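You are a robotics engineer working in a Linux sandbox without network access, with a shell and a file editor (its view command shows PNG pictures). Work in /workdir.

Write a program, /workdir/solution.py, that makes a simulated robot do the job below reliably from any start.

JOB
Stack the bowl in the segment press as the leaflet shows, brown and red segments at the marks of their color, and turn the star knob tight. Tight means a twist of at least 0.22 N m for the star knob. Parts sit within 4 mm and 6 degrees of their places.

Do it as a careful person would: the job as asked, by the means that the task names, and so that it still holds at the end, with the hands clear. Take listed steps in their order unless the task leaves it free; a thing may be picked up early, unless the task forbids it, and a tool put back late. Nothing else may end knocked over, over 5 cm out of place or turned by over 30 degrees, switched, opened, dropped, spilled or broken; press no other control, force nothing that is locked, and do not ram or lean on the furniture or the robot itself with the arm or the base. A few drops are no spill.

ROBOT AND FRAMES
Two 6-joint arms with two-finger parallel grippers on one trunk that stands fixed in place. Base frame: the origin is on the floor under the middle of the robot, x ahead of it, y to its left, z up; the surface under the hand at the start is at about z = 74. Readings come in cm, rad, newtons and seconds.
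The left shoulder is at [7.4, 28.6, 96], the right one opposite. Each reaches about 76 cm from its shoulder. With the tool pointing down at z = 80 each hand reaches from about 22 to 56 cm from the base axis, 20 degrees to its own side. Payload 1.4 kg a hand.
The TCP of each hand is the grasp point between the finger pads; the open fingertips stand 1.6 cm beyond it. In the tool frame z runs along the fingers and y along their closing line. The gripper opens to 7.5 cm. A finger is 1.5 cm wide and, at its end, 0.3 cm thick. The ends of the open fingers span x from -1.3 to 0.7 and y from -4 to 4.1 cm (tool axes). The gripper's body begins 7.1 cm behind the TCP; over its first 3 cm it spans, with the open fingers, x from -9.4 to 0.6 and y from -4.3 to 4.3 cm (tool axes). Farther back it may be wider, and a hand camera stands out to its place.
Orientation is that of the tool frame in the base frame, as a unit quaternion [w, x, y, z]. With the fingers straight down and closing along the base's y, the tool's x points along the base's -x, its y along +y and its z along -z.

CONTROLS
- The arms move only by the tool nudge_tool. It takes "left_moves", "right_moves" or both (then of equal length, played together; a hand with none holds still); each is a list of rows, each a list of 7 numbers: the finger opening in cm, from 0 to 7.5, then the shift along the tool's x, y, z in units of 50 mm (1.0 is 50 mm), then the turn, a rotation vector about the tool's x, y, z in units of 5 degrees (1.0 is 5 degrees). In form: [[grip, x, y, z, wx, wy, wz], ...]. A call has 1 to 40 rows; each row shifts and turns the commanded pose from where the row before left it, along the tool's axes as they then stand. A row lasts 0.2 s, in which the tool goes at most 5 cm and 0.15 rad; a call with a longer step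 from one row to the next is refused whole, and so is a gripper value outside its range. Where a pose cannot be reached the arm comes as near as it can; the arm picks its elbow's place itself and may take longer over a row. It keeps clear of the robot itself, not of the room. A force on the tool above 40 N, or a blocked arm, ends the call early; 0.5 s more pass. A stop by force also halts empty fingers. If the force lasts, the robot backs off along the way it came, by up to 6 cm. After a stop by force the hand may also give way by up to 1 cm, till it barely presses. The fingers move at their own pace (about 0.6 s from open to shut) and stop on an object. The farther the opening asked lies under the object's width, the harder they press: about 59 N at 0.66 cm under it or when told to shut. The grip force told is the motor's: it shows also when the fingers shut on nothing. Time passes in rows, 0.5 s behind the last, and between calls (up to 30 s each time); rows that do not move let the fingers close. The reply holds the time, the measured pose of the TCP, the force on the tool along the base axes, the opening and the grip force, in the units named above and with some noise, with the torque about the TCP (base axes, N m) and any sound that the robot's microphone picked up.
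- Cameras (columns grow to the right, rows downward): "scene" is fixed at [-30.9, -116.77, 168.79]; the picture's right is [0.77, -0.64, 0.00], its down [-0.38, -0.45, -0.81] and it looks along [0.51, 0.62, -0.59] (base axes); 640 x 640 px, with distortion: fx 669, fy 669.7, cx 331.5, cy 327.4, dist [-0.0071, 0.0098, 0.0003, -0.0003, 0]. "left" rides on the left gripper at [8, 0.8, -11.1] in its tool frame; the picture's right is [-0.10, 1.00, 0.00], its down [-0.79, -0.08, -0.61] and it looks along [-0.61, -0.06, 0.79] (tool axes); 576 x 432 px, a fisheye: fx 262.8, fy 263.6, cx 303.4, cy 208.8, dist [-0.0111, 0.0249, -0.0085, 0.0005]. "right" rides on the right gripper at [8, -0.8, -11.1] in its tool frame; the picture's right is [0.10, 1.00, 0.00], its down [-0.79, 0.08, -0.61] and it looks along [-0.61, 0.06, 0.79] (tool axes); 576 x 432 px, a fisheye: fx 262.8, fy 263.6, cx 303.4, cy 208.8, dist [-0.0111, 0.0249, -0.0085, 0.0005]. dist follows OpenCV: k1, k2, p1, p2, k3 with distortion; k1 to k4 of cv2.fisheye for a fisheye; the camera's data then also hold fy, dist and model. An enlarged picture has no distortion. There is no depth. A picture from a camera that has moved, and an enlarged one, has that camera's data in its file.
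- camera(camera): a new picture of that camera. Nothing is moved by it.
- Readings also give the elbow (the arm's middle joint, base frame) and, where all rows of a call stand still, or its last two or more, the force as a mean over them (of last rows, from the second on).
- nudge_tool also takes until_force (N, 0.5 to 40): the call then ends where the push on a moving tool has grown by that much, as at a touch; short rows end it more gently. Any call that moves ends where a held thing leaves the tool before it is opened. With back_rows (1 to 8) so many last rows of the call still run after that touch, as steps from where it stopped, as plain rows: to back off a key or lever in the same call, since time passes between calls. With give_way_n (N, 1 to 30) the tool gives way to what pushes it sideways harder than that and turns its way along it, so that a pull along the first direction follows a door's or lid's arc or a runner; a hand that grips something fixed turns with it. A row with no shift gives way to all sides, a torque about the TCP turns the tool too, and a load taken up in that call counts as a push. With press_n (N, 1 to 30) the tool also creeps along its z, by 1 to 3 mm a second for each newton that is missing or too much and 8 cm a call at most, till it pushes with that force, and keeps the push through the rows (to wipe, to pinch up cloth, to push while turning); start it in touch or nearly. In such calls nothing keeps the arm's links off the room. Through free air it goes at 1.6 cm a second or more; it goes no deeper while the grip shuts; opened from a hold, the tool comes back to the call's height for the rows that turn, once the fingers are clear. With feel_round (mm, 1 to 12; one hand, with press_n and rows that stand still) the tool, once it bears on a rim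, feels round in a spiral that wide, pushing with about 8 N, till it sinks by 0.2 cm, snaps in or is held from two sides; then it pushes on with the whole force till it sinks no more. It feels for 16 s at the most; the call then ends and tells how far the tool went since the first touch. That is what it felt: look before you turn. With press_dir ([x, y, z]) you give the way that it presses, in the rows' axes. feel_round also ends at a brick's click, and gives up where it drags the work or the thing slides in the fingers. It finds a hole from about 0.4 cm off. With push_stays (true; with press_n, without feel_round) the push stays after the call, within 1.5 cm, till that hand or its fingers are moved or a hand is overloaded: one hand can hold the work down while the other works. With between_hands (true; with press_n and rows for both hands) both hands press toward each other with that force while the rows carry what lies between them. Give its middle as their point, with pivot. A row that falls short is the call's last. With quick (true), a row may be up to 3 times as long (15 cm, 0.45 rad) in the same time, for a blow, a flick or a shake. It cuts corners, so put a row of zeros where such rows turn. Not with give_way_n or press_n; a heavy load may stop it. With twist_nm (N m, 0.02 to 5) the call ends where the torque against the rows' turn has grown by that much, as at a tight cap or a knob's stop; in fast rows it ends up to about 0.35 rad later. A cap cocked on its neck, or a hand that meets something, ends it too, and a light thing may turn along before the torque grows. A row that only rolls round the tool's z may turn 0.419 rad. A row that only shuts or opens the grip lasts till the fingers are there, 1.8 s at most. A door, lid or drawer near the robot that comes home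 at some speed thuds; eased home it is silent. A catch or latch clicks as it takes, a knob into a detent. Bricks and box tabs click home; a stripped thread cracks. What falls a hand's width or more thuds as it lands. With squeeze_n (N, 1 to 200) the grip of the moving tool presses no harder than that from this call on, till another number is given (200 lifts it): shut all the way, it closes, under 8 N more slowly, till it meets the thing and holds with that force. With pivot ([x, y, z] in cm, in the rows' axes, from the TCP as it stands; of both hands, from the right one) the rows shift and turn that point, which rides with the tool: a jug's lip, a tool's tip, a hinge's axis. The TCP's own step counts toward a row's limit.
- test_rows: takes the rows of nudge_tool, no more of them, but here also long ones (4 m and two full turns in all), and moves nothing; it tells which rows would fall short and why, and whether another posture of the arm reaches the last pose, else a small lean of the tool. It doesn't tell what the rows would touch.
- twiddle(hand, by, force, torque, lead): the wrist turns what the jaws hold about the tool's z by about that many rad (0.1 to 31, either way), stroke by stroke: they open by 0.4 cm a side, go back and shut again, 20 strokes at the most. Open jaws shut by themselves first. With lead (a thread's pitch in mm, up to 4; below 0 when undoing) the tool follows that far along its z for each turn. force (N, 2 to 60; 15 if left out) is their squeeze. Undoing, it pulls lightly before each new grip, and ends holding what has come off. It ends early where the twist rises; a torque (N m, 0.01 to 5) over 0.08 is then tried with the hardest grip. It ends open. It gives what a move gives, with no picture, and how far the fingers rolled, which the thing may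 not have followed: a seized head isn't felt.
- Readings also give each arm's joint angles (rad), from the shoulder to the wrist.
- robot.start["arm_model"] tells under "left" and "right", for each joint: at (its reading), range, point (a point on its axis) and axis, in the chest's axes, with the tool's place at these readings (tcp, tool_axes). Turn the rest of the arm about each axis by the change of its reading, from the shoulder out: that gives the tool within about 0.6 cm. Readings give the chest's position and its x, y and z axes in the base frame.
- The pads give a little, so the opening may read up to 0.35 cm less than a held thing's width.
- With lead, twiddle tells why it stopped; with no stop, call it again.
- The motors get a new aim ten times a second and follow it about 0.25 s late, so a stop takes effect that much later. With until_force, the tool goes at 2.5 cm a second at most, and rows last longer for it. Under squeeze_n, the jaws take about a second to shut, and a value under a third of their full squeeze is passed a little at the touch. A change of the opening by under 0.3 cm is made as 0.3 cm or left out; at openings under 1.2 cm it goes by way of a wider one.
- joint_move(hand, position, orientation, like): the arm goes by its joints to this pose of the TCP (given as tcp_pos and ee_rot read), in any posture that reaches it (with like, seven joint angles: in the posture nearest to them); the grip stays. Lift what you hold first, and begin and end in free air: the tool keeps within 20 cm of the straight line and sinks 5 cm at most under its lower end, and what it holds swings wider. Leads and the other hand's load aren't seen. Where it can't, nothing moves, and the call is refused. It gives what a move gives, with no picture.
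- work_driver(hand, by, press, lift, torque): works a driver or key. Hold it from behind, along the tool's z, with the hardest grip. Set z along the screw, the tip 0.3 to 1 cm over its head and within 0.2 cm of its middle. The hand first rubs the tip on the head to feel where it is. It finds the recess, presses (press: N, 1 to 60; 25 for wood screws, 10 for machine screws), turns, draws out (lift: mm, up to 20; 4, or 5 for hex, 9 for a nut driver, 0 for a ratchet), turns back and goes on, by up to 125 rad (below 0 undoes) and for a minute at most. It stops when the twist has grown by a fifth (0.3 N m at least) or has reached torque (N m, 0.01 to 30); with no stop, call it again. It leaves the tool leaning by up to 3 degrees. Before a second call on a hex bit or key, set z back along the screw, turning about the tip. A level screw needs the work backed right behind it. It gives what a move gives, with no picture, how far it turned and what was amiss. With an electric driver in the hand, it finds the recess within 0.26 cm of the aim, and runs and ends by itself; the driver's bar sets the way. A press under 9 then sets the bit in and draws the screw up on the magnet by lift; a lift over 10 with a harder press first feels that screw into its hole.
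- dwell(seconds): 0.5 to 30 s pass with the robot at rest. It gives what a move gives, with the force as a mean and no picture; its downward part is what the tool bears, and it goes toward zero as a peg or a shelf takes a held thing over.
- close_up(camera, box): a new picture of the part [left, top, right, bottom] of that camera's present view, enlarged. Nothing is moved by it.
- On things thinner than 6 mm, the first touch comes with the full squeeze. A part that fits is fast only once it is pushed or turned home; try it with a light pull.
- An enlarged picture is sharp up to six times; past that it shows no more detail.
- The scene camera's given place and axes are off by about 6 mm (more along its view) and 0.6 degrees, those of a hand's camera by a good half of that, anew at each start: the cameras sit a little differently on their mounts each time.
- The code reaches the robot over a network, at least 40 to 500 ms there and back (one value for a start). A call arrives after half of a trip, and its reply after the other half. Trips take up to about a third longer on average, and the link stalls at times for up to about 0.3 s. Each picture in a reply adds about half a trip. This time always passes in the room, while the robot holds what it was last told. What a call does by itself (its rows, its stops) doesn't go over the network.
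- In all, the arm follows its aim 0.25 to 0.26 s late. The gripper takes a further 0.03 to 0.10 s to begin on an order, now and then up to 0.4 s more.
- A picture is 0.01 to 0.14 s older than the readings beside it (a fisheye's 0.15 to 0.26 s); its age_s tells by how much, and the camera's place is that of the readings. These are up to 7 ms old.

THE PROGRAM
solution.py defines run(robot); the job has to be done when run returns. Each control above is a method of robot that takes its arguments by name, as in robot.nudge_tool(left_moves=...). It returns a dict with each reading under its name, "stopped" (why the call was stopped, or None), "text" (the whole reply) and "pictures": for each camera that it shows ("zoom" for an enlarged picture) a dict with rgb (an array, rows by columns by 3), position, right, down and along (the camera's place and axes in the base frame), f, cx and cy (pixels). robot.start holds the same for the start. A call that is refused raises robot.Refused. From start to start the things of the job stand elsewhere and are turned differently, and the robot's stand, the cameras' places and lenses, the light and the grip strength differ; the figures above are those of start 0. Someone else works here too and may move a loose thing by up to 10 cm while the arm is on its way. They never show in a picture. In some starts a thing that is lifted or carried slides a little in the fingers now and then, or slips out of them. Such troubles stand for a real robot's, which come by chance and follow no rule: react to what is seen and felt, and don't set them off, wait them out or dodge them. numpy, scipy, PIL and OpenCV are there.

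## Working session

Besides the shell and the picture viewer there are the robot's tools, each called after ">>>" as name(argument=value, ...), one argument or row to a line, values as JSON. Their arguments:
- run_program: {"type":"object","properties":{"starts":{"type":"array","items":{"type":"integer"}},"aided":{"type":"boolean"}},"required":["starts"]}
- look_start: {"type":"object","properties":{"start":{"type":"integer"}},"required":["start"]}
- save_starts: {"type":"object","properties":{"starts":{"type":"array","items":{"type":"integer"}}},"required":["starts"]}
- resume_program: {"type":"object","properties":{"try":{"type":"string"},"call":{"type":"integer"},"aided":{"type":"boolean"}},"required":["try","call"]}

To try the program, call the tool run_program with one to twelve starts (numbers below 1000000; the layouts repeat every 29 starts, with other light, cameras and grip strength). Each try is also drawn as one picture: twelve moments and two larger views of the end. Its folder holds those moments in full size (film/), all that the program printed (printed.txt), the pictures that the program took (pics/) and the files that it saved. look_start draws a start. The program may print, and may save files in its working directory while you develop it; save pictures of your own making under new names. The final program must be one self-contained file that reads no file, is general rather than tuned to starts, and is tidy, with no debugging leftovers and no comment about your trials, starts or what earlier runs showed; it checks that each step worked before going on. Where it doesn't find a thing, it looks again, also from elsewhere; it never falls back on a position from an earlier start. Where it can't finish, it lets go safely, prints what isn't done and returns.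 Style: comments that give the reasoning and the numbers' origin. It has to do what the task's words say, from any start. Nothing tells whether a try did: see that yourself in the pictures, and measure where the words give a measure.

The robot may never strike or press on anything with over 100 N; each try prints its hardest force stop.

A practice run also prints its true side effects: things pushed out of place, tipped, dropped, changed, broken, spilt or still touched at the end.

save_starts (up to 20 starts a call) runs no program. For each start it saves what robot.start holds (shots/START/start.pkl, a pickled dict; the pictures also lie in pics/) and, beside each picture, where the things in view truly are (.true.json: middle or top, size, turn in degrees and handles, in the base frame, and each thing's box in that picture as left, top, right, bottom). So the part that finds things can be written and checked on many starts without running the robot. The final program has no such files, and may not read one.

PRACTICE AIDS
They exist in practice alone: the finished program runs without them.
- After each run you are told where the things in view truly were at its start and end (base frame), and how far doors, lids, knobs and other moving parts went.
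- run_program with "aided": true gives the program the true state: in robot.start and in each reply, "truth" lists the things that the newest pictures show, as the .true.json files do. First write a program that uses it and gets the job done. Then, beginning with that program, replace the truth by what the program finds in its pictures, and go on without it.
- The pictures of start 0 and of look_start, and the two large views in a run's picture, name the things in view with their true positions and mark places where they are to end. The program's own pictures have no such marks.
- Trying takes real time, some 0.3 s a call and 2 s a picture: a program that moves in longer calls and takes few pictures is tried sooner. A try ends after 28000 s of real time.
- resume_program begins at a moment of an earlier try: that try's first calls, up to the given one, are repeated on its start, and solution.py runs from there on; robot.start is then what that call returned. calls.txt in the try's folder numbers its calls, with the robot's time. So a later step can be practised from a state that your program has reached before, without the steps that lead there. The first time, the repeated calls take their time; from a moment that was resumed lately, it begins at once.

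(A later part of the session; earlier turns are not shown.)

```bash
cd /workdir/dev; cat src/38_find.py src/40_chain.py src/45_hand.py
```

```text
# ---------------------------------------------------------------------------------------------
# Finding the board and the parts in pictures.
# ---------------------------------------------------------------------------------------------
class Ground:
    """The board of about 86 x 39 cm on the table; its origin is the middle of its top."""

    def __init__(self, views, near):
        """The board is where a frame of the table's green fits round a field without green."""
        cell, corner, self.half = 0.25, np.asarray(near[:2]) - [45, 75], np.array([19.5, 43.0])
        picture, seen = from_above(views, BOARD, corner, (400, 600), cell)
        red_green, green_blue = np.moveaxis(chroma(picture, [1, 1, 1]), -1, 0)
        green = (red_green < -0.07) & (red_green - green_blue < -0.2)
        votes, best = (seen * np.where(green, 1, -0.5)).astype(np.float32), -np.inf
        for yaw in np.arange(-12, 12.1, 0.5) * DEG:
            local = (np.stack(np.mgrid[-130:131, -205:206], -1) * cell) @ turn(Z * yaw)[:2, :2]
            outside = (np.abs(local) - self.half).max(-1)
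            scores = cv2.matchTemplate(votes, (np.sign(outside) * (np.abs(outside) < 3)).astype(np.float32),
                                       cv2.TM_CCORR)
            if scores.max() > best:
                best, index = scores.max(), np.unravel_index(scores.argmax(), scores.shape)
                self.pose = pose(turn(Z * yaw), [*(corner + cell * np.add(index, [130, 205])), BOARD])
        # The table reaches toward the robot as far as most of what is seen before the board is green.
        local = (corner + cell * np.argwhere(seen) - self.pose[:2, 3]) @ self.pose[:2, :2]
        votes = np.where(green[seen], 1, -0.7) * (np.abs(local[:, 1]) < 50)
        front = max(np.arange(-33, -23, 0.25), key=lambda x: votes[local[:, 0] > x].sum() - 3 * x)
        self.field = Solids([box(front - 2.5, 26, -58, 58, -9, 9)])  # a part may stand out over that edge

    def trim(self, views):
        """Move each edge to where the board's grey ends."""
        edges, offsets = np.zeros((2, 2)), np.arange(-2.5, 2.5, 0.1)
        for axis, side in np.ndindex(2, 2):
            along = np.arange(2 - self.half[1 - axis], self.half[1 - axis] - 2, 0.5)
            local = np.zeros((len(offsets), len(along), 3))
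            local[..., axis], local[..., 1 - axis] = (2 * side - 1) * (self.half[axis] + offsets[:, None]), along
            votes = -0.01 * np.sign(offsets)
            for view in views:
                pixels = view.project(carry(self.pose, local))
                column, row = np.moveaxis(np.clip(pixels, 0, view.size - 1).astype(int), -1, 0)
                grey = view.mask("grey")[row, column] & (view.smooth[row, column, 1] > 0.4 * view.grey[1])
                votes += (view.shows(pixels).all(0) * (grey - 0.3)).sum(1)
            edges[axis, side] = self.half[axis] + offsets[np.cumsum(votes).argmax()] + 0.1
        self.pose, self.half = self.pose @ shift([*(edges[:, 1] - edges[:, 0]) / 2, 0]), edges.mean(1)
        self.corners = np.c_[np.multiply(rectangle(-1, 1, -1, 1), self.half), np.zeros(4)]
        self.solids = Solids([prism_corners(self.corners[:, :2], TABLE - BOARD, 0)])

    def outside(self, points):
        """How far points lie outside the board's outline; negative over it."""
        return (np.abs(carry(inverse(self.pose), points)[..., :2]) - self.half).max(-1)

    def level(self, points):
        return np.where(self.outside(points) < 0, BOARD, TABLE)

    def bears(self, kind, T):
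        """Whether a part lies plainly on the board or on the table, away from the step between them."""
        height = T[2, 3] - kind.drop(T) - self.level(T[:3, 3])
        return kind.nearest_rest(T)[1] < 0.06 and abs(height) < 0.7 and abs(self.outside(T[:3, 3])) > 0.8

    def hiders(self, view, point, radius):
        """The board, if it may hide the foot of a part beside it; 3 mm nearer, so that its rim is left out too."""
        back = unit((view.eye - point) * [1, 1, 0])
        behind = self.outside(point) > max(0.7 * radius, self.outside(point + back) + 0.2)
        return [(self.solids, shift(-0.3 * back) @ self.pose)] * bool(behind)

    def grey(self, views):
        """The board's colour in these views; most of it is bare."""
        points = carry(self.pose, [[x, y, 0] for x in range(-18, 19) for y in range(-42, 43)])
        pixels = [(view, view.project(points)) for view in views]
        colours = np.vstack([view.rgb[tuple(p[view.shows(p)].astype(int).T[::-1])] for view, p in pixels]) + 4.0
        hues = chroma(colours, [1, 1, 1])
        return np.median(colours[np.abs(hues - np.median(hues, 0)).max(1) < 0.06], 0)

    def holds(self, points):
        """Whether parts may lie there: on the board or on a strip of the table round it."""
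        return self.field.distance(carry(inverse(self.pose), points)) < 0

    def region(self, view, test):
        """The pixels whose point at the board's height passes a test."""
        points = view.on_level(np.stack(np.mgrid[2:view.size:4, 2:view.size:4][::-1], -1), BOARD)
        passed = test(points.reshape(-1, 3)).reshape(points.shape[:2]).astype(np.uint8)
        return cv2.resize(passed, (view.size, view.size), interpolation=cv2.INTER_NEAREST) > 0

    def colour(self, view, colour):
        """Which pixels have a material's colour, and which of them cannot be told from the board's edge.

        Steel and black are greys. They stand out against the table, and against the board by their brightness.
        """
        if colour not in view.maps:
            if colour in HUES:
                mask = view.mask(colour)
            else:
                value, board = view.smooth.mean(-1), self.region(view, lambda points: self.outside(points) < 0)
                grey, reach = view.mask("grey"), int(5 * view.scale(view.on_level(np.full(2, view.size / 2), BOARD)))
                bare = (grey & board).astype(np.float32) + 1e-3
                for _ in range(2):
                    around = cv2.blur(value * bare, (2 * reach + 1,) * 2) / cv2.blur(bare, (2 * reach + 1,) * 2)
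                    bare *= np.where(np.abs(value - around) < 0.15 * around, 1, 0.1)
                if colour == "black":
                    mask = grey & (value < np.where(board, 0.75 * around, 0.7 * view.grey[1]))
                    mask |= value < 0.3 * view.grey[1]  # too dark to have a hue of its own
                else:
                    mask = np.where(board, (value > 1.12 * around) & (grey | view.mask("green")), grey & (value > 40))
            rim = self.rim(view) if colour in ("maple", "steel") else np.zeros_like(mask)
            view.maps[colour] = mask, rim & ~(mask & (value > 1.12 * around)) if colour == "steel" else rim
        return view.maps[colour]

    def rim(self, view):
        """The pixels of the board's edge, whose plywood looks like maple."""
        mask = np.zeros((view.size, view.size), np.uint8)
        for a, b in zip(self.corners, np.roll(self.corners, -1, 0)):
            line = carry(self.pose, np.linspace(a, b, 30))
            line = line[(line - view.eye) @ view.pose[:3, 2] > 4]
            facing = np.cross(self.pose[:3, :3] @ (b - a), Z) @ (view.eye - carry(self.pose, a)) > 0
            for piece in zip(line, line[1:]):
                pixels = view.project(np.vstack([piece, piece - Z * (BOARD - TABLE) * facing]))
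                hull = cv2.convexHull(np.clip(pixels, -3000, 3000).astype(np.int32))
                cv2.fillConvexPoly(mask, hull, 1)
                cv2.polylines(mask, [hull], True, 1, int(np.clip(0.9 * view.scale(piece[0]), 1, 100)))
        return mask > 0


def in_line(view, point, radius, bodies):
    """The bodies that overlap, as the camera sees them, a ball round a point."""
    ray, out = unit(point - view.eye), []
    for solids, T in bodies:
        middle = carry(T, solids.middle) - view.eye
        if middle @ ray > -solids.radius and norm(np.cross(middle, ray)) < solids.radius + 1.2 * radius:
            out.append((solids, T))
    return out


def covered(view, bodies, grown=0.0):
    """The pixels that show the bodies, or lie within grown cm of them."""
    mask = np.zeros((view.size, view.size), np.uint8)
    for solids, T in bodies:
        middle = carry(T, solids.middle)
        if (middle - view.eye) @ view.pose[:3, 2] > 0.6 * solids.radius:
            pixels = 2 * int(min(grown * view.scale(middle), 25)) + 1
            mask |= cv2.dilate(view.silhouette(solids, T), np.ones((pixels, pixels)))
    return mask > 0


def band_round(silhouette, pixels):
    return cv2.dilate(silhouette, np.ones((2 * pixels + 3,) * 2)) - cv2.dilate(silhouette, np.ones((3, 3)))


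def stability(kind, T, ground, bodies):
    """Up to 1, how well a pose could last: the part is borne, propped if it leans, and not inside another."""
    corners = carry(T, kind.solids.points)
    from_bodies = min([apart((kind.solids, T), body, 3) for body in bodies], default=3)
    air = min((corners[:, 2] - ground.level(corners)).min(), from_bodies)
    # Leaning on the board's edge, its middle is beside the board.
    propped = from_bodies < 0.5 or -0.33 < ground.outside(T[:3, 3]) / kind.radius < 1.2
    lean = 0 if propped else kind.nearest_rest(T)[1]
    return np.interp(air, [0.7, 2.0], [1, 0.55]) * np.interp(lean, [0.08, 0.25], [1, 0.72]) * \
        np.interp(from_bodies, [-1.0, -0.4], [0.75, 1])


def rate(view, kind, fit, others, ground):
    """A fit's score from 0 to 1: its edges match, it has its colour, and that colour ends with it."""
    silhouette = view.silhouette(kind.solids, fit.pose)
    mask, rim = ground.colour(view, kind.colour)
    judged = (view.blind == 0) & ~others & ~rim
    inside = (cv2.erode(silhouette, np.ones((3, 3))) > 0) & judged
    if inside.sum() <= 0.3 * silhouette.sum() or not fit.count:
        return 0.0
    fill, whole = min(1.0, 0.1 + mask[inside].mean()), 1 - 0.4 * (others | (view.blind > 0))[silhouette > 0].mean()
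    if kind is WASHER:  # it mirrors its surroundings, and seen edge-on it is like any corner of the board
        plain = (view.mask("grey") | view.mask("green"))[inside].mean()
        facing = abs(unit(view.eye - fit.pose[:3, 3]) @ fit.pose[:3, 2])
        return whole * fit.match * min(1, 0.2 + plain) * min(1, 0.85 + 0.3 * fill) * min(1, 0.55 + 1.3 * facing)
    band = (band_round(silhouette, max(2, int(0.4 * view.scale(fit.pose[:3, 3])))) > 0) & judged
    spill = (mask & band).sum() / max(band.sum(), 1)
    return whole * (0.3 + 0.7 * fit.match) * fill * (1 - (0.3 if kind is KNOB else 0.6) * spill)


def orientations(kind, leaning, rests=None):
    """Poses on z = 0 in which the part may lie; leaning ones are tipped over an edge."""
    poses = []
    for down in kind.rests[:rests]:
        repeats = kind.folds if abs(down[2]) > 0.99 else 1 + kind.flips * (abs(down[0]) > 0.99)
        yaws = np.arange(0, 360 / repeats, min(15, 120 / repeats) * (1 + leaning)) if repeats else [0]
        poses += [kind.lying(down, yaw * DEG) for yaw in yaws]
    if leaning:
        tilt = np.arctan2(1.5, 1.1 * kind.radius)
        turned = [turn(polar(tilt, way)) @ T[:3, :3] for T in poses for way in POCKETS[::2]]
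        poses = [pose(R, Z * kind.drop(R)) for R in turned]
    return poses


def search(view, kind, point, reach, bodies, ground, guesses=None):
    """The best fit of a part within reach of a point, from any rest or from the guessed poses.

    Outlines are compared in a small picture. Parts at the board's edge or on the press may lean.
    """
    small = view.towards(point, kind.radius + reach + 1.2, np.clip(45 / kind.radius, 9, 18))
    bodies = in_line(view, point, kind.radius + reach, bodies) + ground.hiders(view, point, kind.radius)
    in_front = [(solids, T) for solids, T in bodies if solids is not PRESS.solids]
    others, scale = covered(small, in_front), small.scale(point)
    mask, rim = ground.colour(small, kind.colour)
    colour = np.where((small.blind > 0) | others | rim, 0.4, mask).astype(np.float32)
    uneven = abs(ground.outside(point)) < kind.radius or point[2] > BOARD + kind.half + 1.5

    def best_of(poses, tilt, tries=5):
        ranked = []
        for T in poses:
            silhouette, cut = small.silhouette(kind.solids, T), int(reach * scale)
            template = silhouette - 0.7 * band_round(silhouette, int(0.5 * scale)).astype(np.float32)
            fills = cv2.matchTemplate(colour, template[cut:-cut, cut:-cut], cv2.TM_CCORR) / silhouette.sum()
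            shifts = np.subtract(cv2.minMaxLoc(fills)[3], cut) + square_grid(4, 2)
            shifts = square_grid(cut, 2) if kind is WASHER else shifts
            scores = edge_scores(Outline(small, kind.shape, T, most=90), shifts, 3)
            scores += 0.15 * fills[tuple((shifts + cut).T[::-1])] if kind is WASHER else fills.max()
            ranked.append((scores.max(), swung(small, T, shifts[scores.argmax()])))
        fits = []
        for _, T in sorted(ranked, key=lambda entry: -entry[0])[:tries]:
            spread = [1.5, 1.5, 1.0 if uneven else 0.25, tilt, tilt, 0.3]
            if guesses is None and not uneven:
                T[:3, 3] = small.on_level(small.project(T[:3, 3]), ground.level(point) + kind.drop(T))
            if tilt > 0.1:
                T = fit_edges(small, kind.shape, T, spread, 9, bodies).pose
            fit = fit_edges(small, kind.shape, T, spread, 6, bodies)
            fit.score = rate(small, kind, fit, others, ground) * stability(kind, fit.pose, ground, bodies)
            fits.append(fit)
        return max(fits, key=lambda fit: fit.score), tilt

    def laid(poses):
        floor = max(ground.level(point), point[2] - kind.half - 1.0) if uneven else ground.level(point)
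        return [pose(T[:3, :3], small.on_level(small.centre, floor + T[2, 3])) for T in poses]

    poses = guesses or laid(orientations(kind, False))
    fit, tilt = best_of(poses, 0.05, 9) if kind is KNOB else best_of(poses, 0.015)  # the knob rolls on its hub's rim
    if uneven:
        # A free tilt always fits better, the more so if it can hide the washer's faint flank.
        loose, handicap = [best_of(poses, 0.2)], 0.7 if kind is WASHER else 0.2
        if guesses is None and max(fit.score, loose[0][0].score) < 0.85:
            loose.append(best_of(laid(orientations(kind, True)), 0.2, 12))
        fit, tilt = max([(fit, tilt)] + loose, key=lambda entry: entry[0].score - handicap * entry[1])
    if fit.count and view.scale(point) > 1.2 * scale:
        spread = [1.5, 1.5, 1.0 if uneven else 0.25, tilt, tilt, 0.3]
        fine = fit_edges(view, kind.shape, fit.pose, spread, int(2.5 * view.scale(point) / scale), bodies)
        fit.pose, fit.information = fine.pose, fine.information
    return fit


def resting_point(view, pixel, kind, bodies, ground):
    """Where a part's middle is, if it shows at that pixel and rests on the ground or on a body."""
    points = view.on_level(np.tile(pixel, (60, 1)), np.linspace(BOARD + 14, TABLE, 60)[:, None])
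    under = points - Z * kind.half
    borne = under[:, 2] <= ground.level(points) + 0.15
    for solids, T in bodies:
        borne |= solids.distance(carry(inverse(T), under)) < -0.05
    return points[borne.argmax()]


def seeds(view, kind, bodies, ground, anywhere):
    """Places in a view where a part may be that the bodies do not explain: (promise, point, reach).

    The press and its marks show many colours, so it is searched only if the part may be anywhere.
    """
    mask, rim = ground.colour(view, kind.colour)
    alike = [other.solids for other in STOCK if other.colour == kind.colour]
    known = [(solids, T) for solids, T in bodies if not anywhere or solids in alike]
    free = ground.region(view, ground.holds) & (view.blind == 0) & ~covered(view, known, 0.5)
    masks = [mask & ~rim & free]
    if kind is WASHER:  # a sharp edge parts it from a patch of light beside it, and its hole is a dark spot
        masks.append(masks[0] & (np.hypot(*(slope[..., 0] for slope in view.slopes)) < 0.02))
        value, cm = view.smooth[..., 1], view.scale(view.on_level(np.full(2, view.size / 2), BOARD))
        kernel = cv2.getStructuringElement(cv2.MORPH_ELLIPSE, (int(np.clip(1.8 * cm, 9, 61)),) * 2)
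        spots = (value < 0.45 * cv2.morphologyEx(value, cv2.MORPH_CLOSE, kernel)) & view.mask("grey") & free
        masks.append(cv2.dilate(cv2.morphologyEx(spots.astype(np.uint8), cv2.MORPH_OPEN, np.ones((3, 3))), kernel) > 0)
    border = cv2.dilate(np.pad(view.blind[2:-2, 2:-2], 2, constant_values=1), np.ones((5, 5))) > 0
    found = []
    for mask in masks:
        opened = cv2.morphologyEx(mask.astype(np.uint8), cv2.MORPH_OPEN, np.ones((3, 3)))
        _, labels, boxes, _ = cv2.connectedComponentsWithStats(opened)
        for label in 1 + np.flatnonzero(boxes[1:, 4] > 25):
            x, y, width, height, area = boxes[label]
            point = resting_point(view, [x + width / 2, y + height / 2], kind, bodies if anywhere else [], ground)
            scale, cut = view.scale(point), label in labels[border]
            size = max(width, height) / scale / 2
            if size < 2.5 * kind.radius + 3 and area / scale ** 2 > 0.4 * kind.radius ** 2:
                promise = (0.4 if cut else 1) / norm(point - view.eye)
                found.append((promise, point, np.clip(size - 0.7 * kind.radius, 1.6, 5) + 2 * cut))
    return found


def discover(views, kind, bodies, ground, least=0.55, anywhere=False):
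    """Fits of all parts of a kind that the views show besides the bodies, the best first."""
    found, tried = [], []
    for _ in range(3):  # parts that touch form one blob, which gives them up one after the other
        known = list(bodies) + [(kind.solids, fit.pose) for fit in found]
        places = [(*seed, view) for view in views for seed in seeds(view, kind, known, ground, anywhere)]
        before = len(found)
        for _, point, reach, view in sorted(places, key=lambda place: -place[0])[:30]:
            if any(norm(point - fit.pose[:3, 3]) < kind.radius for fit in found[before:]) or \
                    any(view is old and norm(point - spot) < 0.7 for old, spot in tried):
                continue
            tried.append((view, point))
            fit = search(view, kind, point, reach, list(bodies) + [(kind.solids, f.pose) for f in found], ground)
            apart = all(norm(fit.pose[:3, 3] - other.pose[:3, 3]) > max(1.9, 0.8 * kind.radius) for other in found)
            if fit.score > least and apart and ground.holds(fit.pose[None, :3, 3])[0]:
                found.append(fit)
        if len(found) == before:
            break
    return sorted(found, key=lambda fit: -fit.score)
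# ---------------------------------------------------------------------------------------------
# Kinematics of one arm, from robot.start["arm_model"].
# ---------------------------------------------------------------------------------------------
JOINTS = [0, 1, 3, 4, 5, 6]  # the third of the seven readings belongs to no joint


def turns(axis, angles):
    """Rotation matrices about one axis, for many angles."""
    K = np.cross(np.eye(3), axis)
    angles = np.asarray(angles)[..., None, None]
    return np.eye(3) + np.sin(angles) * K + (1 - np.cos(angles)) * (K @ K)


def angle_about(axis, a, b):
    return np.arctan2(np.cross(a, b) @ axis, (a * b).sum(-1) - (a @ axis) * (b @ axis))


def apply(matrices, vectors):
    return np.einsum("...ij,...j->...i", matrices, vectors)


class Chain:
    """Base turn, three parallel pitch joints, wrist yaw and roll."""

    def __init__(self, start, side):
        model = start["arm_model"][side]
        chest = pose(Rotation.from_matrix(np.array(start["chest axes"]).T).as_matrix(), start["chest position"])
        self.at = np.array(model["at"])[JOINTS]
        self.low, self.high = np.array(model["range"])[JOINTS].T
        self.points = carry(chest, np.array(model["point"])[JOINTS])
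        self.axes = unit(np.array(model["axis"])[JOINTS]) @ chest[:3, :3].T
        self.tool = chest @ pose(Rotation.from_matrix(np.array(model["tool_axes"]).T).as_matrix(), model["tcp"])
        self.wrist = self.points[5] + self.axes[5] * ((self.points[4] - self.points[5]) @ self.axes[5])
        # The elbow stays bent by 20 degrees; nearer to straight, small steps would take large turns.
        self.bend = angle_about(self.axes[1], self.points[2] - self.points[1], self.points[3] - self.points[2])
        self.low[2] = self.at[2] - self.bend + 20 * DEG

    def links(self, q):
        """The motion of each link from where the model has it."""
        T, out = np.eye(4), []
        for point, axis, angle in zip(self.points, self.axes, q - self.at):
            R = turn(axis * angle)
            T = T @ pose(R, point - R @ point)
            out.append(T)
        return out

    def forward(self, q):
        return self.links(q)[-1] @ self.tool

    def joint_points(self, q):
        return np.array([carry(T, p) for T, p in zip(self.links(q), self.points)])

    def balls(self, q):
        """The centres of balls of 4.5 cm radius that fill the forearm and the two wrist motors."""
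        links, points = self.links(q), self.joint_points(q)
        motor = carry(links[3], self.points[4] + 3.3 * unit(self.points[4] - self.wrist))
        return np.vstack([np.linspace(points[2], points[3], 6), motor, carry(links[3], self.wrist)])

    def jacobian(self, q):
        links = self.links(q)
        axes = np.array([T[:3, :3] @ a for T, a in zip(links, self.axes)])
        levers = (links[-1] @ self.tool)[:3, 3] - [carry(T, p) for T, p in zip(links, self.points)]
        return np.vstack([np.cross(axes, levers).T, axes.T])

    def backward(self, tools):
        """The joint angles (elbow up) for one or many tool poses; not a number beyond the arm's length."""
        (a1, n, _, _, a5, a6), (p1, p2, p3, p4, _, _) = self.axes, self.points
        motion = np.asarray(tools) @ inverse(self.tool)
        wrist = apply(motion[..., :3, :3], self.wrist) + motion[..., :3, 3]
        t1 = angle_about(a1, self.wrist - p1, wrist - p1)
        undo = turns(a1, -t1)
        rest = undo @ motion[..., :3, :3]
        roll_axis = rest @ a6
        way = np.sign(n @ np.cross(a5, a6))
        t5 = np.arcsin(np.clip(way * roll_axis @ n, -1, 1)) - np.arcsin(way * a6 @ n)
        pitch = angle_about(n, turns(a5, t5) @ a6, roll_axis)
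        t6 = angle_about(a6, a5, turns(a5, -t5) @ turns(n, -pitch) @ rest @ a5)
        reach = p1 + apply(undo, wrist - p1) - turns(n, pitch) @ (self.wrist - p4) - p2
        upper, fore = p3 - p2, p4 - p3
        cosine = ((reach ** 2).sum(-1) - upper @ upper - fore @ fore) / (2 * norm(upper) * norm(fore))
        t3 = np.arccos(np.where(np.abs(cosine) < 1, cosine, np.nan)) - self.bend
        t2 = angle_about(n, upper + turns(n, t3) @ fore, reach)
        q = self.at + np.stack([t1, t2, t3, pitch - t2 - t3, t5, t6], -1)
        middle = (self.low + self.high) / 2
        return middle + wrap(q - middle)

    def leeway(self, q):
        """How far the joints are from the nearest end of a range."""
        return np.nan_to_num(np.minimum(q - self.low, self.high - q).min(-1), nan=-9.0)

    def nearest(self, tool, q, low, high):
        """Joint angles between low and high that bring the TCP to its place, with the least lean of the tool."""
        weight = np.array([1, 1, 1, 2, 2, 2.0])
        for _ in range(25):
            miss, J = weight * gap(self.forward(q), tool), weight[:, None] * self.jacobian(q)
            pull = J.T @ miss
            J[:, ((q <= low) & (pull < 0)) | ((q >= high) & (pull > 0))] = 0
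            step = np.linalg.solve(J.T @ J + 0.5 * np.eye(6), J.T @ miss)
            q = np.clip(q + step * min(1, 0.3 / max(np.abs(step).max(), 1e-9)), low, high)
            if np.abs(step).max() < 1e-3:
                break
        return q


# ---------------------------------------------------------------------------------------------
# The gripper in its tool frame, from the data sheet and from pictures of it.
# ---------------------------------------------------------------------------------------------
TIP = 1.6
FINGER_FRONT = 0.62
# Sections of a finger: z, x of its back edge, and its inner and outer face's distance from the pad.
FINGER = [(TIP, -0.47, 0.0, 0.28), (0.2, -1.74, 0.01, 0.52), (-1.15, -2.97, 0.09, 0.75), (-4.05, -5.6, 0.1, 1.96),
          (-5.5, -9.4, 0.1, 2.45), (-7.1, -9.4, 0.1, 2.45)]


def finger_solids(opening):
    return [np.array([[x, side * (opening / 2 + y), z] for z, back, inner, outer in pair
                      for x in (back, FINGER_FRONT) for y in (inner, outer)])
            for side in (-1, 1) for pair in (FINGER[0:3:2], FINGER[2:4], FINGER[3:6:2], FINGER[4:6])]


def finger_outline(opening):
    """The lines along which the hand's camera sees the fingers against the background."""
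    line = [(-4.83, 0.22, -3.2), (-1.74, 0.01, 0.2), (-0.47, 0.01, TIP), (0.61, 0.01, TIP), (0.61, 0.278, TIP),
            (0.63, 0.754, -1.15), (0.63, 1.96, -4.05)]
    lines = [(np.array(line) + Y * opening / 2) * [1, side, 1] for side in (-1, 1)]
    edges = [(a, b, X, X, False) for points in lines for a, b in zip(points, points[1:])]
    return Shape(edges, [box(-9, 0, -4, 4, -10, -8)], spacing=0.1)


@functools.lru_cache(maxsize=None)
def hand_solids(tenths, side):
    """Fingers at an opening in mm, the body, the camera on its stalk, the roll motor and a socket."""
    camera = np.array([8, 0.8 if side == "left" else -0.8, -11.1])
    cube = box(-1.3, 1.3, -1.3, 1.3, -1.4, 1.3) @ turn(Y * 142 * DEG).T + camera
    stalk = [end + corner for end in ([-2, 0, -12.6], camera + [0.4, 0, -0.6])
             for corner in box(0, 0.1, -0.7, 0.7, -0.7, 0.7)]
    return Solids(finger_solids(tenths / 10) + [
        box(-9.5, 0.7, -4.4, 4.4, -9.4, -6.5), cube, stalk,
        prism_corners(regular(3.3, 8), -21, -9.4) - 4.4 * X, box(-9.5, -7, -2, 2, -12, -9.4)])


def hand(opening, side):
    return hand_solids(int(round(10 * np.clip(opening, 0, 7.5))), side)
```

```bash
cd /workdir/dev; cat src/50_arm.py src/55_room.py
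```

```text
# ---------------------------------------------------------------------------------------------
# One arm: where it truly is, how it is moved, and its camera.
# ---------------------------------------------------------------------------------------------
class Arm:
    """Joint angles come in three sorts: aim is commanded, read is told, joints is what they truly are.

    errors, which the Gauge finds, holds six joint offsets, a shift of the whole arm, and for each joint the
    share of its lag (aim less read) by which its link lags further, unseen by the motor.
    """

    def __init__(self, robot, side):
        self.robot, self.side = robot, side
        self.chain = Chain(robot.start, side)
        self.errors, self.learnt = np.zeros(15), np.zeros((2, 6))
        self.note(robot.start)
        self.aim, self.grip, self.anchored, self.interrupted = self.read.copy(), 7.5, False, None
        self.other, self.load = None, None  # the other arm, and the plan by which this one holds a part
        self.lens = robot.start["pictures"][side]
        self.mount = inverse(self.read_pose) @ camera_pose(self.lens)
        self.foot = self.chain.points[0]
        self.grey = np.full(3, 140.0)  # the board's colour as this camera sees it, once that is measured

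    def note(self, reply):
        w, x, y, z = reply[self.side + "_ee_rot"]
        self.read_pose = pose(Rotation.from_quat([x, y, z, w]).as_matrix(), reply[self.side + "_tcp_pos"])
        # The TCP's pose is told more finely than the joint angles are, except with the arm stretched out.
        coarse, fine = np.array(reply[self.side + "_joint angles"])[JOINTS], self.chain.backward(self.read_pose)
        self.read = fine if np.abs(np.nan_to_num(fine) - coarse).max() < 0.004 else coarse
        self.opening, self.squeeze = reply[self.side + "_opening"], reply[self.side + "_gripper_force"]
        self.force = np.array(reply.get(self.side + "_mean force", reply[self.side + "_force"]))
        self.torque = np.array(reply[self.side + "_torque"])
        self.reply = reply

    def joints_at(self, read, aim):
        return read + self.errors[:6] - self.errors[9:] * (aim - read)

    @property
    def joints(self):
        return self.joints_at(self.read, self.aim)

    def tool_at(self, q):
        return shift(self.errors[6:9]) @ self.chain.forward(q)

    def joints_for(self, tools):
        return self.chain.backward(shift(-self.errors[6:9]) @ tools)

    def leeway(self, q):
        return self.chain.leeway(q - self.errors[:6])

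    def nearest(self, tool, q, leeway=0.08):
        """Joint angles near q that bring the TCP to a pose's place, leaning the tool where it has to."""
        offsets = self.errors[:6]
        low, high = self.chain.low + offsets + leeway, self.chain.high + offsets - leeway
        return self.chain.nearest(shift(-self.errors[6:9]) @ tool, q, low, high)

    @property
    def tool(self):
        return self.tool_at(self.joints)

    def camera_at(self, read, aim):
        return self.tool_at(self.joints_at(read, aim)) @ self.mount

    @property
    def camera(self):
        return self.tool @ self.mount

    def anchor(self):
        """Make the commanded pose known: joint_move sets it outright, while rows only add to it."""
        T = self.chain.forward(self.aim)
        x, y, z, w = Rotation.from_matrix(T[:3, :3]).as_quat().tolist()
        with contextlib.suppress(self.robot.Refused):  # then it is tried again before the next move
            self.note(self.robot.joint_move(hand=self.side, position=T[:3, 3].tolist(), orientation=[w, x, y, z],
                                            like=np.insert(self.aim, 2, 0).tolist()))
            self.anchored = True

    def rows(self, aims, pace):
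        """Rows through a chain of aims, at pace times the longest step allowed, easing in and out."""
        aims = np.array([self.aim] + list(aims))
        lengths = [0.0]
        for a, b in zip(aims, aims[1:]):
            steps = np.array([self.chain.jacobian(a + t * (b - a)) @ (b - a) for t in (0, 0.33, 0.67, 1)])
            lengths.append(lengths[-1] + max(np.linalg.norm(steps[:, :3], axis=1).max() / 5,
                                             np.linalg.norm(steps[:, 3:], axis=1).max() / 0.15, 1e-6))
        whole = lengths[-1] / (0.93 * pace)
        weights = np.r_[0.5, np.ones(int(np.ceil(whole - 1.2))), 0.5, 0.2] if whole > 2 else np.ones(int(whole) + 1)
        rows, T = [], self.chain.forward(self.aim)
        for s in np.cumsum(weights) / weights.sum() * lengths[-1]:
            aim = np.array([np.interp(s, lengths, column) for column in aims.T])
            step = inverse(T) @ self.chain.forward(aim)
            rows.append((aim, np.r_[step[:3, 3] / 5, turn_vector(step[:3, :3]) / (5 * DEG)].tolist()))
            T = self.chain.forward(aim)
        return rows

    def play(self, rows, **options):
        """Send rows in calls of 40 at the most. Returns why the arm was stopped, if it was."""
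        if not self.anchored:
            self.anchor()
        for first in range(0, len(rows), 40):
            batch = rows[first:first + 40]
            moves = [[float(self.grip)] + row for _, row in batch]
            self.note(self.robot.nudge_tool(**{self.side + "_moves": moves}, **options))
            self.aim = batch[-1][0]
            astray = np.abs(self.aim - self.read).max() > 0.17  # friction and a load leave half of that at most
            short = astray or "out of reach" in self.reply["text"]
            self.interrupted = self.reply["stopped"] or ("fell short" if short else None)
            if self.interrupted:  # a stop resets the commanded poses of both arms
                self.aim, self.anchored, self.other.anchored = self.read.copy(), False, False
                self.anchor()
                return self.interrupted
        return None

    def lag(self, q, way):
        """The lag that friction leaves after moving that way; the shoulder's grows with the arm's reach."""
        points = self.chain.joint_points(q)
        friction = np.array([7.5, max(0.8 * norm((points[5] - points[1])[:2]) - 4, 6), 18, 19, 16, 14])
        return (friction * way + [0, -4, -2.5, 0, 0, 0]) / 1000 + np.where(way > 0, *self.learnt)

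    def aim_for(self, q, ways):
        return q - self.errors[:6] + (1 + self.errors[9:]) * self.lag(q, ways)

    def follow(self, path, pace=0.7, still=2, free=True, **options):
        """Go through a list of true joint angles, leading each joint by its lag.

        After a move through free air, what the lags turned out to be is kept for the next small one.
        """
        aims, last, ways = [], self.joints, np.zeros(6)
        aim = np.clip(self.aim, self.aim_for(last, -np.ones(6)), self.aim_for(last, np.ones(6)))
        for q in path:
            moving = np.abs(q - last) > 0.0008
            ways = np.where(moving, np.sign(q - last), ways)
            aim = np.where(moving, self.aim_for(q, ways), aim)
            aims.append(np.clip(aim, self.chain.low + 0.003, self.chain.high - 0.003))
            last = np.where(moving, q, last)
        far = np.abs(last - self.joints).max() > 0.25
        stopped = self.play(self.rows(aims, pace) + [(aims[-1], [0.0] * 6)] * still, **options)
        if free and not stopped:
            surprise = self.aim - self.read - self.lag(last, ways)
            self.learnt += 0.7 * surprise * [ways > 0, ways < 0]
            self.learnt = np.clip(self.learnt * (0.4 if far else 1), -0.012, 0.012)
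        return stopped

    def trace(self, tools, pace, **options):
        """Move the tool through a list of poses, leaning it where one cannot be reached."""
        path = [self.joints]
        for T in tools:
            q = self.joints_for(T)
            path.append(q if self.leeway(q) > 0.01 else self.nearest(T, path[-1], 0.04))
        return self.follow(path[1:], pace, **options)

    def glide(self, goal, pace=0.35, **options):
        """Move the tool along a straight line."""
        step = gap(self.tool, goal)
        shares = np.linspace(0, 1, int(norm(step[:3]) / 2.5) + 2)[1:]
        return self.trace([nudged(self.tool, share * step) for share in shares], pace, **options)

    def correct(self, goal, weights=(1, 1, 0.4, 4, 4, 4), point=None, pace=0.3, free=True):
        """One small move toward a pose, judged at a point that rides with the tool. Each joint that moves
        misses by some mrad, the more so if it turns back, so few are moved. Returns whether any was."""
        q, lever = self.joints, np.eye(6)
        if point is not None:
            lever[:3, 3:] = np.cross(point - self.tool[:3, 3], np.eye(3))
        lever *= np.array(weights)[:, None]
        miss, J = lever @ gap(self.tool, goal), lever @ self.chain.jacobian(q)
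        options = []
        for chosen in np.ndindex((2,) * 6):
            step = np.linalg.lstsq(J * chosen, miss, rcond=1e-6)[0]
            turning = np.sign(step) != np.sign(self.aim - self.read)
            scatter = np.linalg.norm(J, axis=0) * chosen * np.where(turning, 0.0025, 0.0012)
            if not any(chosen) or self.leeway(q + step) > 0.01:
                options.append((norm(miss - J @ step) ** 2 + norm(scatter) ** 2, chosen, step))
        _, chosen, step = min(options, key=lambda option: option[0])
        if any(chosen):
            self.follow([q + step], pace, free=free)
        return any(chosen)

    def settle(self, goal, within, tries=3):
        for _ in range(tries):
            miss = gap(self.tool, goal)
            if norm(miss * [1, 1, 1, 4, 4, 4]) < within or not self.correct(goal, (1, 1, 1, 4, 4, 4)):
                break

    def set_grip(self, opening, **options):
        self.grip = opening
        return self.play([(self.aim, [0.0] * 6)], **options)

    def window(self, low, high):
        """An enlarged picture between two corners, given as slopes off the camera's axis."""
        f, centre, size = self.lens["f"], np.array([self.lens["cx"], self.lens["cy"]]), self.lens["rgb"].shape[1::-1]
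        # The enlargement spans the box's corners after undistorting, so the box is found by iteration.
        # The lens is close enough to an ideal fisheye for that.
        box = np.arctan([low, high])
        for _ in range(12):
            corners = np.array([[x, y] for x in box[:, 0] for y in box[:, 1]])
            angles = np.maximum(np.linalg.norm(corners, axis=1, keepdims=True), 1e-6)
            slopes = corners * np.tan(np.minimum(angles, 1.4)) / angles
            box = box + 0.7 * (np.arctan([low, high]) - np.arctan([slopes.min(0), slopes.max(0)]))
            box = np.clip(box, -centre / f, (size - centre) / f)
        reply = self.robot.close_up(camera=self.side, box=(centre + f * box).ravel().tolist())
        picture = reply["pictures"]["zoom"]
        view = View(picture["rgb"], picture["f"], [picture["cx"], picture["cy"]], self.camera, self.grey)
        view.blind = cv2.dilate(view.silhouette(hand(self.opening, self.side), self.tool, 9), np.ones((7, 7)))
        view.arm, view.readings = self, (self.read, self.aim)
        return view

    def look_round(self):
        """A wide picture of what lies under and round the fingers."""
        return self.window([-0.68, -1.0], [0.68, 0.36])

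    def look(self, points, least=0.2):
        """An enlarged picture of some points."""
        local = carry(inverse(self.camera), points)
        slopes = np.clip(local[:, :2] / np.maximum(local[:, 2:], 1), [-1.5, -1.05], [1.5, 0.4])
        middle, half = (slopes.min(0) + slopes.max(0)) / 2, max(np.ptp(slopes, axis=0).max(), least) / 2
        return self.window(middle - half, middle + half)

    def look_at(self, point, radius):
        return self.look([point + polar(radius, angle) for angle in POCKETS])

    def find_mount(self):
        """Find how the camera sits on the hand from the outline of the fingers, which must be empty."""
        view = self.window([-0.55, -0.55], [0.55, 0.55])
        view.pose, view.blind = self.mount, np.zeros_like(view.blind)
        shape, spread = finger_outline(self.opening), [0.5, 0.3, 0.5, 0.005, 0.005, 0.005]
        fit = max((fit_edges(view, shape, T, spread, 20, prior=np.eye(4))
                   for T in slide_onto_edges(view, shape, np.eye(4), 0.7)), key=lambda fit: fit.match)
        if fit.match > 0.7:
            self.mount = inverse(fit.pose) @ self.mount
        return fit.match > 0.7


class Gauge:
    """A Kalman filter over the errors of both arms and the press's x, y and yaw, fed with views of the press."""

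    def __init__(self, arms):
        # Offsets that add up to the stated 2 to 6 degrees; the first joint has by far the most play.
        mean = [0, 0, -0.015, -0.015, 0, 0, -0.6, 0, 0.3, 0.33, 0.04, 0.03, 0.08, 0.08, 0.1]
        spread = [0.015, 0.01, 0.015, 0.04, 0.035, 0.045, 1.2, 0.4, 0.3, 0.1, 0.03, 0.03, 0.06, 0.06, 0.06]
        self.arms, self.state = arms, np.r_[mean, mean, 0, 0, 0]
        self.covariance = np.diag(np.square(np.r_[spread, spread, 1, 1, 1]))
        for number, arm in enumerate(arms):
            arm.errors = self.state[15 * number:15 * number + 15]

    @property
    def press(self):
        return pose(turn(Z * self.state[32]), [self.state[30], self.state[31], BOARD])

    def forget_press(self, T):
        self.state[30:] = T[0, 3], T[1, 3], yaw_of(T)
        self.covariance[30:], self.covariance[:, 30:] = 0, 0
        self.covariance[30:, 30:] = np.diag([25, 25, 0.1])

    def pin(self):
        """Declare the press's pose exact. Pictures tell only how the arms stand to it, so all three could
        otherwise drift away together from the map of the board."""
        self.take(np.eye(33)[30:], 1e-8 * np.eye(3), np.zeros(3), 1)

    def slopes(self, arm, point):
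        """How a pose that the arm's camera sees at a point moves with the state, and how far it strays besides."""
        lever, H, first = np.eye(6), np.zeros((6, 33)), 15 * self.arms.index(arm)
        lever[:3, 3:] = np.cross(point - arm.tool[:3, 3], np.eye(3))
        J = lever @ arm.chain.jacobian(arm.joints)
        H[:, first:first + 15] = np.c_[J, np.eye(6)[:, :3], -J * (arm.aim - arm.read)]
        # What this model of an arm leaves unexplained is about 0.8 mm and 0.2 degrees at the tool.
        return H, lever @ np.diag([0.08 ** 2] * 3 + [0.0035 ** 2] * 3) @ lever.T

    def take(self, H, noise, miss, gate):
        """One step of the filter, unless the measurement is too unlikely. Returns whether it was taken."""
        weight = np.linalg.inv(H @ self.covariance @ H.T + noise)
        likely = miss @ weight @ miss < gate
        if likely:
            gain = self.covariance @ H.T @ weight
            self.state += gain @ miss
            self.covariance -= gain @ H @ self.covariance
        return likely

    def update(self, arm, view, fit):
        """Take in a fit of the press to a view that the arm has just taken; both move to the new camera pose."""
        seen = inverse(view.pose) @ fit.pose
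        T = arm.camera @ seen
        H, noise = self.slopes(arm, T[:3, 3])
        H[[0, 1, 5], [30, 31, 32]] = -1
        noise += np.linalg.inv(fit.information + 1e-3 * np.eye(6))
        if not self.take(H, noise, gap(T, self.press), 60):  # it may have been moved
            self.forget_press(T)
            self.take(H, noise, gap(T, self.press), 100)
        view.pose, fit.pose = arm.camera, arm.camera @ seen

    def level(self, arm, view, fit, height):
        """Take in that a part seen from close by has its middle at a known height. Its size tells that to 1.5 mm."""
        seen = inverse(view.pose) @ fit.pose
        T = arm.camera @ seen
        H, noise = self.slopes(arm, T[:3, 3])
        self.take(H[2:3], noise[2:3, 2:3] + 0.15 ** 2, np.array([height - T[2, 3]]), 16)
        view.pose, fit.pose = arm.camera, arm.camera @ seen
# ---------------------------------------------------------------------------------------------
# What stands where, and ways through it.
# ---------------------------------------------------------------------------------------------
FIXED = np.eye(4)
HOVER = 4.5  # from this much higher, the hand's camera sees a part past the fingertips
TABLE_TOP = Solids([box(-20, 130, -130, 130, TABLE - 10, TABLE)])
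# The shelf that carries the arms, the mast behind it, and the two turrets.
TRUNK = Solids([box(-8, 16.4, -44, 44, 78, 85.8), box(-10, 1, -6, 6, 85, 180),
                *(prism_corners(regular(6.5, 8), 85, 101) + [6, y, 0] for y in (-30, 30))])
# Until the table has been seen, the hands keep above the press's rod and before the leaflet.
UNSEEN = Solids([box(16, 130, -130, 130, TABLE, 92.5), box(60, 130, -130, 130, 92, 102)])
# Behind the board stand a tray and the leaflet, which leans back by 22 degrees.
BEHIND = Solids([[[x, y, z] for y in (-60, 60) for x, z in ((-0.3, 2.5), (8.5, 26), (40, 26), (40, 2.5))]])


class Thing:
    """A part and where it was last seen. One that sits in the press has a seat, its pose on the press."""

    def __init__(self, kind, T):
        self.kind, self.pose, self.seat = kind, T, None
        self.lost, self.hunted, self.failures = T is None, False, 0
        self.spurned = []  # the tool's poses in attempts to pick it up from where it lies

    @property
    def body(self):
        return self.kind.solids, self.pose


def raised(arm, q, height):
    T = arm.tool_at(q)
    return q if T[2, 3] > height else arm.nearest(shift(Z * (height - T[2, 3])) @ T, q)


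def over(arm, start, goal, free):
    """The lowest way that goes up, across and down, if there is one."""
    if free(start, goal):
        return [goal]
    for height in (85, 88, 92, 96, 100, 105):
        up, down = raised(arm, start, height), raised(arm, goal, height)
        for way in ([up, goal], [down, goal], [up, down, goal]):
            if all(free(a, b) for a, b in zip([start] + way, way)):
                return way
    return None


def around(arm, start, goal, free):
    """A way found by growing a tree of short legs from each end until the two see each other."""
    random, trees = np.random.default_rng(0), [[[start]], [[goal]]]
    for attempt in range(240):
        tree, opposite = trees[attempt % 2], trees[1 - attempt % 2]
        way = tree[random.integers(len(tree))]
        q = way[-1] + random.normal(size=6) * [0.2, 0.15, 0.2, 0.3, 0.2, 0.5] * random.uniform(0.3, 1.5)
        q = raised(arm, q, arm.tool_at(way[-1])[2, 3])
        if arm.leeway(q) > 0.04 and free(way[-1], q):
            tree.append(way + [q])
            nearest = min(opposite, key=lambda other_way: norm(other_way[-1] - q))
            if free(q, nearest[-1]):
                first, second = (nearest, tree[-1]) if attempt % 2 else (tree[-1], nearest)
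                return first[1:] + second[::-1]
    return None


class Room:
    def __init__(self, arms):
        self.arms, self.things, self.press, self.ground = arms, [], None, None

    def move_press(self, T):
        self.press = T
        for thing in self.things:
            if thing.seat is not None:
                thing.pose = T @ thing.seat

    def stack(self):
        """The press and the parts that are fixed in it, as one shape."""
        return PRESS.joined([(t.kind.shape, t.seat) for t in self.things if t.seat is not None and t.kind is not KNOB])

    def bodies(self, but=None):
        for arm in self.arms:
            if arm.load:
                arm.load.thing.pose = arm.tool @ inverse(arm.load.grip)
        return [(PRESS.solids, self.press)] + [t.body for t in self.things if t is not but and not t.lost]

    def lift(self, thing):
        """How far a part is raised before it is carried off; one that may be round the rod has to clear it."""
        over_rod = BOARD + ROD_TOP + 1.2 - thing.pose[2, 3] + thing.kind.drop(thing.pose)
        return max(HOVER, over_rod) if norm((thing.pose - self.press)[:2, 3]) < 0.7 * thing.kind.radius else HOVER

    def obstacles(self, but=None):
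        if self.ground is None:
            return [(TRUNK, FIXED), (UNSEEN, FIXED)]
        ground = self.ground
        # A part that lies behind the board shows that there is room for it.
        back = 0 if but is None else carry(inverse(ground.pose), but.pose[:3, 3])[0] + 3
        behind = ground.pose @ shift(X * max(ground.half[0], back))
        return [(ground.solids, ground.pose), *self.bodies(but), (TABLE_TOP, FIXED), (TRUNK, FIXED), (BEHIND, behind)]

    def clearance(self, arm, q, opening, obstacles, most, held=None, enough=-np.inf, guard=0.6):
        """The least distance of the arm, and of what it holds, from the obstacles; it stops under enough."""
        tool, balls, gripper = arm.tool_at(q), arm.chain.balls(q) + arm.errors[6:9], hand(opening, arm.side)
        movers = [(gripper, tool)] + ([(held.thing.kind.solids, tool @ inverse(held.grip))] if held else [])
        for solids, T in obstacles:
            if solids.radius > 9:
                most = min(most, solids.distance(carry(inverse(T), balls)).min() - 4.5)
            for mover in movers:
                most = apart((solids, T), mover, most)
            if most < enough:
                return most
        # The robot keeps the commanded pose 0.6 cm from its body, and that pose leads the read one by the joints' lag.
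        return min(most, apart((TRUNK, FIXED), (gripper, arm.chain.forward(q - arm.errors[:6])), most + 2) - guard)

    def route(self, arm, goal):
        """A list of joint angles that ends with the goal, or None, and whether there is room to go fast.

        The arm cuts corners by about 1 cm, and things are known to 1 cm. So it keeps 2.2 cm away where it can,
        and gains distance as it leaves a tight place; along the press's rod it cannot.
        """
        held, start = arm.load, arm.joints
        opening = arm.opening if held else max(arm.opening, arm.grip)
        obstacles = self.obstacles(held and held.thing) + [(hand(arm.other.opening, arm.other.side), arm.other.tool)]
        ends = [(arm.tool_at(q)[:3, 3], self.clearance(arm, q, opening, obstacles, 2.2, held)) for q in (start, goal)]

        def free(a, b, margin, gain, loss):
            count = int(np.abs(b - a) @ [50, 50, 45, 25, 20, 13] / 2.5) + 2
            for t in sorted(np.linspace(0, 1, count), key=lambda t: (7.7 * t + 0.15) % 1):
                q = a + t * (b - a)
                place = arm.tool_at(q)[:3, 3]
                need = min(margin, *(least * (1 - loss) - 0.15 + gain * norm(place - end) for end, least in ends))
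                if self.clearance(arm, q, opening, obstacles, margin, held, need) < need:
                    return False
            return True

        roomy, narrow, tight = (functools.partial(free, margin=margin, gain=gain, loss=loss)
                                for margin, gain, loss in ((2.2, 0.2, 0), (2.2, 0.05, 0.25), (1.0, 0.02, 0.6)))
        for finder, test in ((over, roomy), (over, narrow), (around, roomy), (around, narrow), (over, tight),
                             (around, tight)):
            way = finder(arm, start, goal, test)
            if way:
                return way, test is roomy
        return None, False

    def free_spots(self, thing, count=14):
        """Places on the board, spread out, at which a part can be put down."""
        ground, radius = self.ground, thing.kind.radius
        spots = carry(ground.pose, [[x, y, 0] for x in np.arange(-18, 18, 1.5) for y in np.arange(-42, 42, 1.5)])
        room = np.minimum(PRESS.solids.distance(carry(inverse(self.press), spots + Z)), 2 - ground.outside(spots))
        for solids, T in self.bodies(thing)[1:]:
            room = np.minimum(room, np.linalg.norm((spots - T[:3, 3])[:, :2], axis=1) - 0.9 * solids.radius)
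        room -= radius
        reach = np.sort([np.linalg.norm((spots - arm.foot)[:, :2], axis=1) for arm in self.arms], 0)
        # Roomy places that both arms reach come first.
        merit = np.minimum(room, 4.5) - 0.1 * np.maximum(reach[1] - 45, 0) - 0.2 * np.maximum(reach[0] - 42, 0)
        merit[(room < 1.2) | (ground.outside(spots) > -0.6 * radius - 1.5)] = -np.inf
        chosen = []
        while len(chosen) < count and merit.max() > -np.inf:
            chosen.append(spots[merit.argmax()])
            merit[np.linalg.norm(spots - chosen[-1], axis=1) < 6] = -np.inf
        return chosen
```

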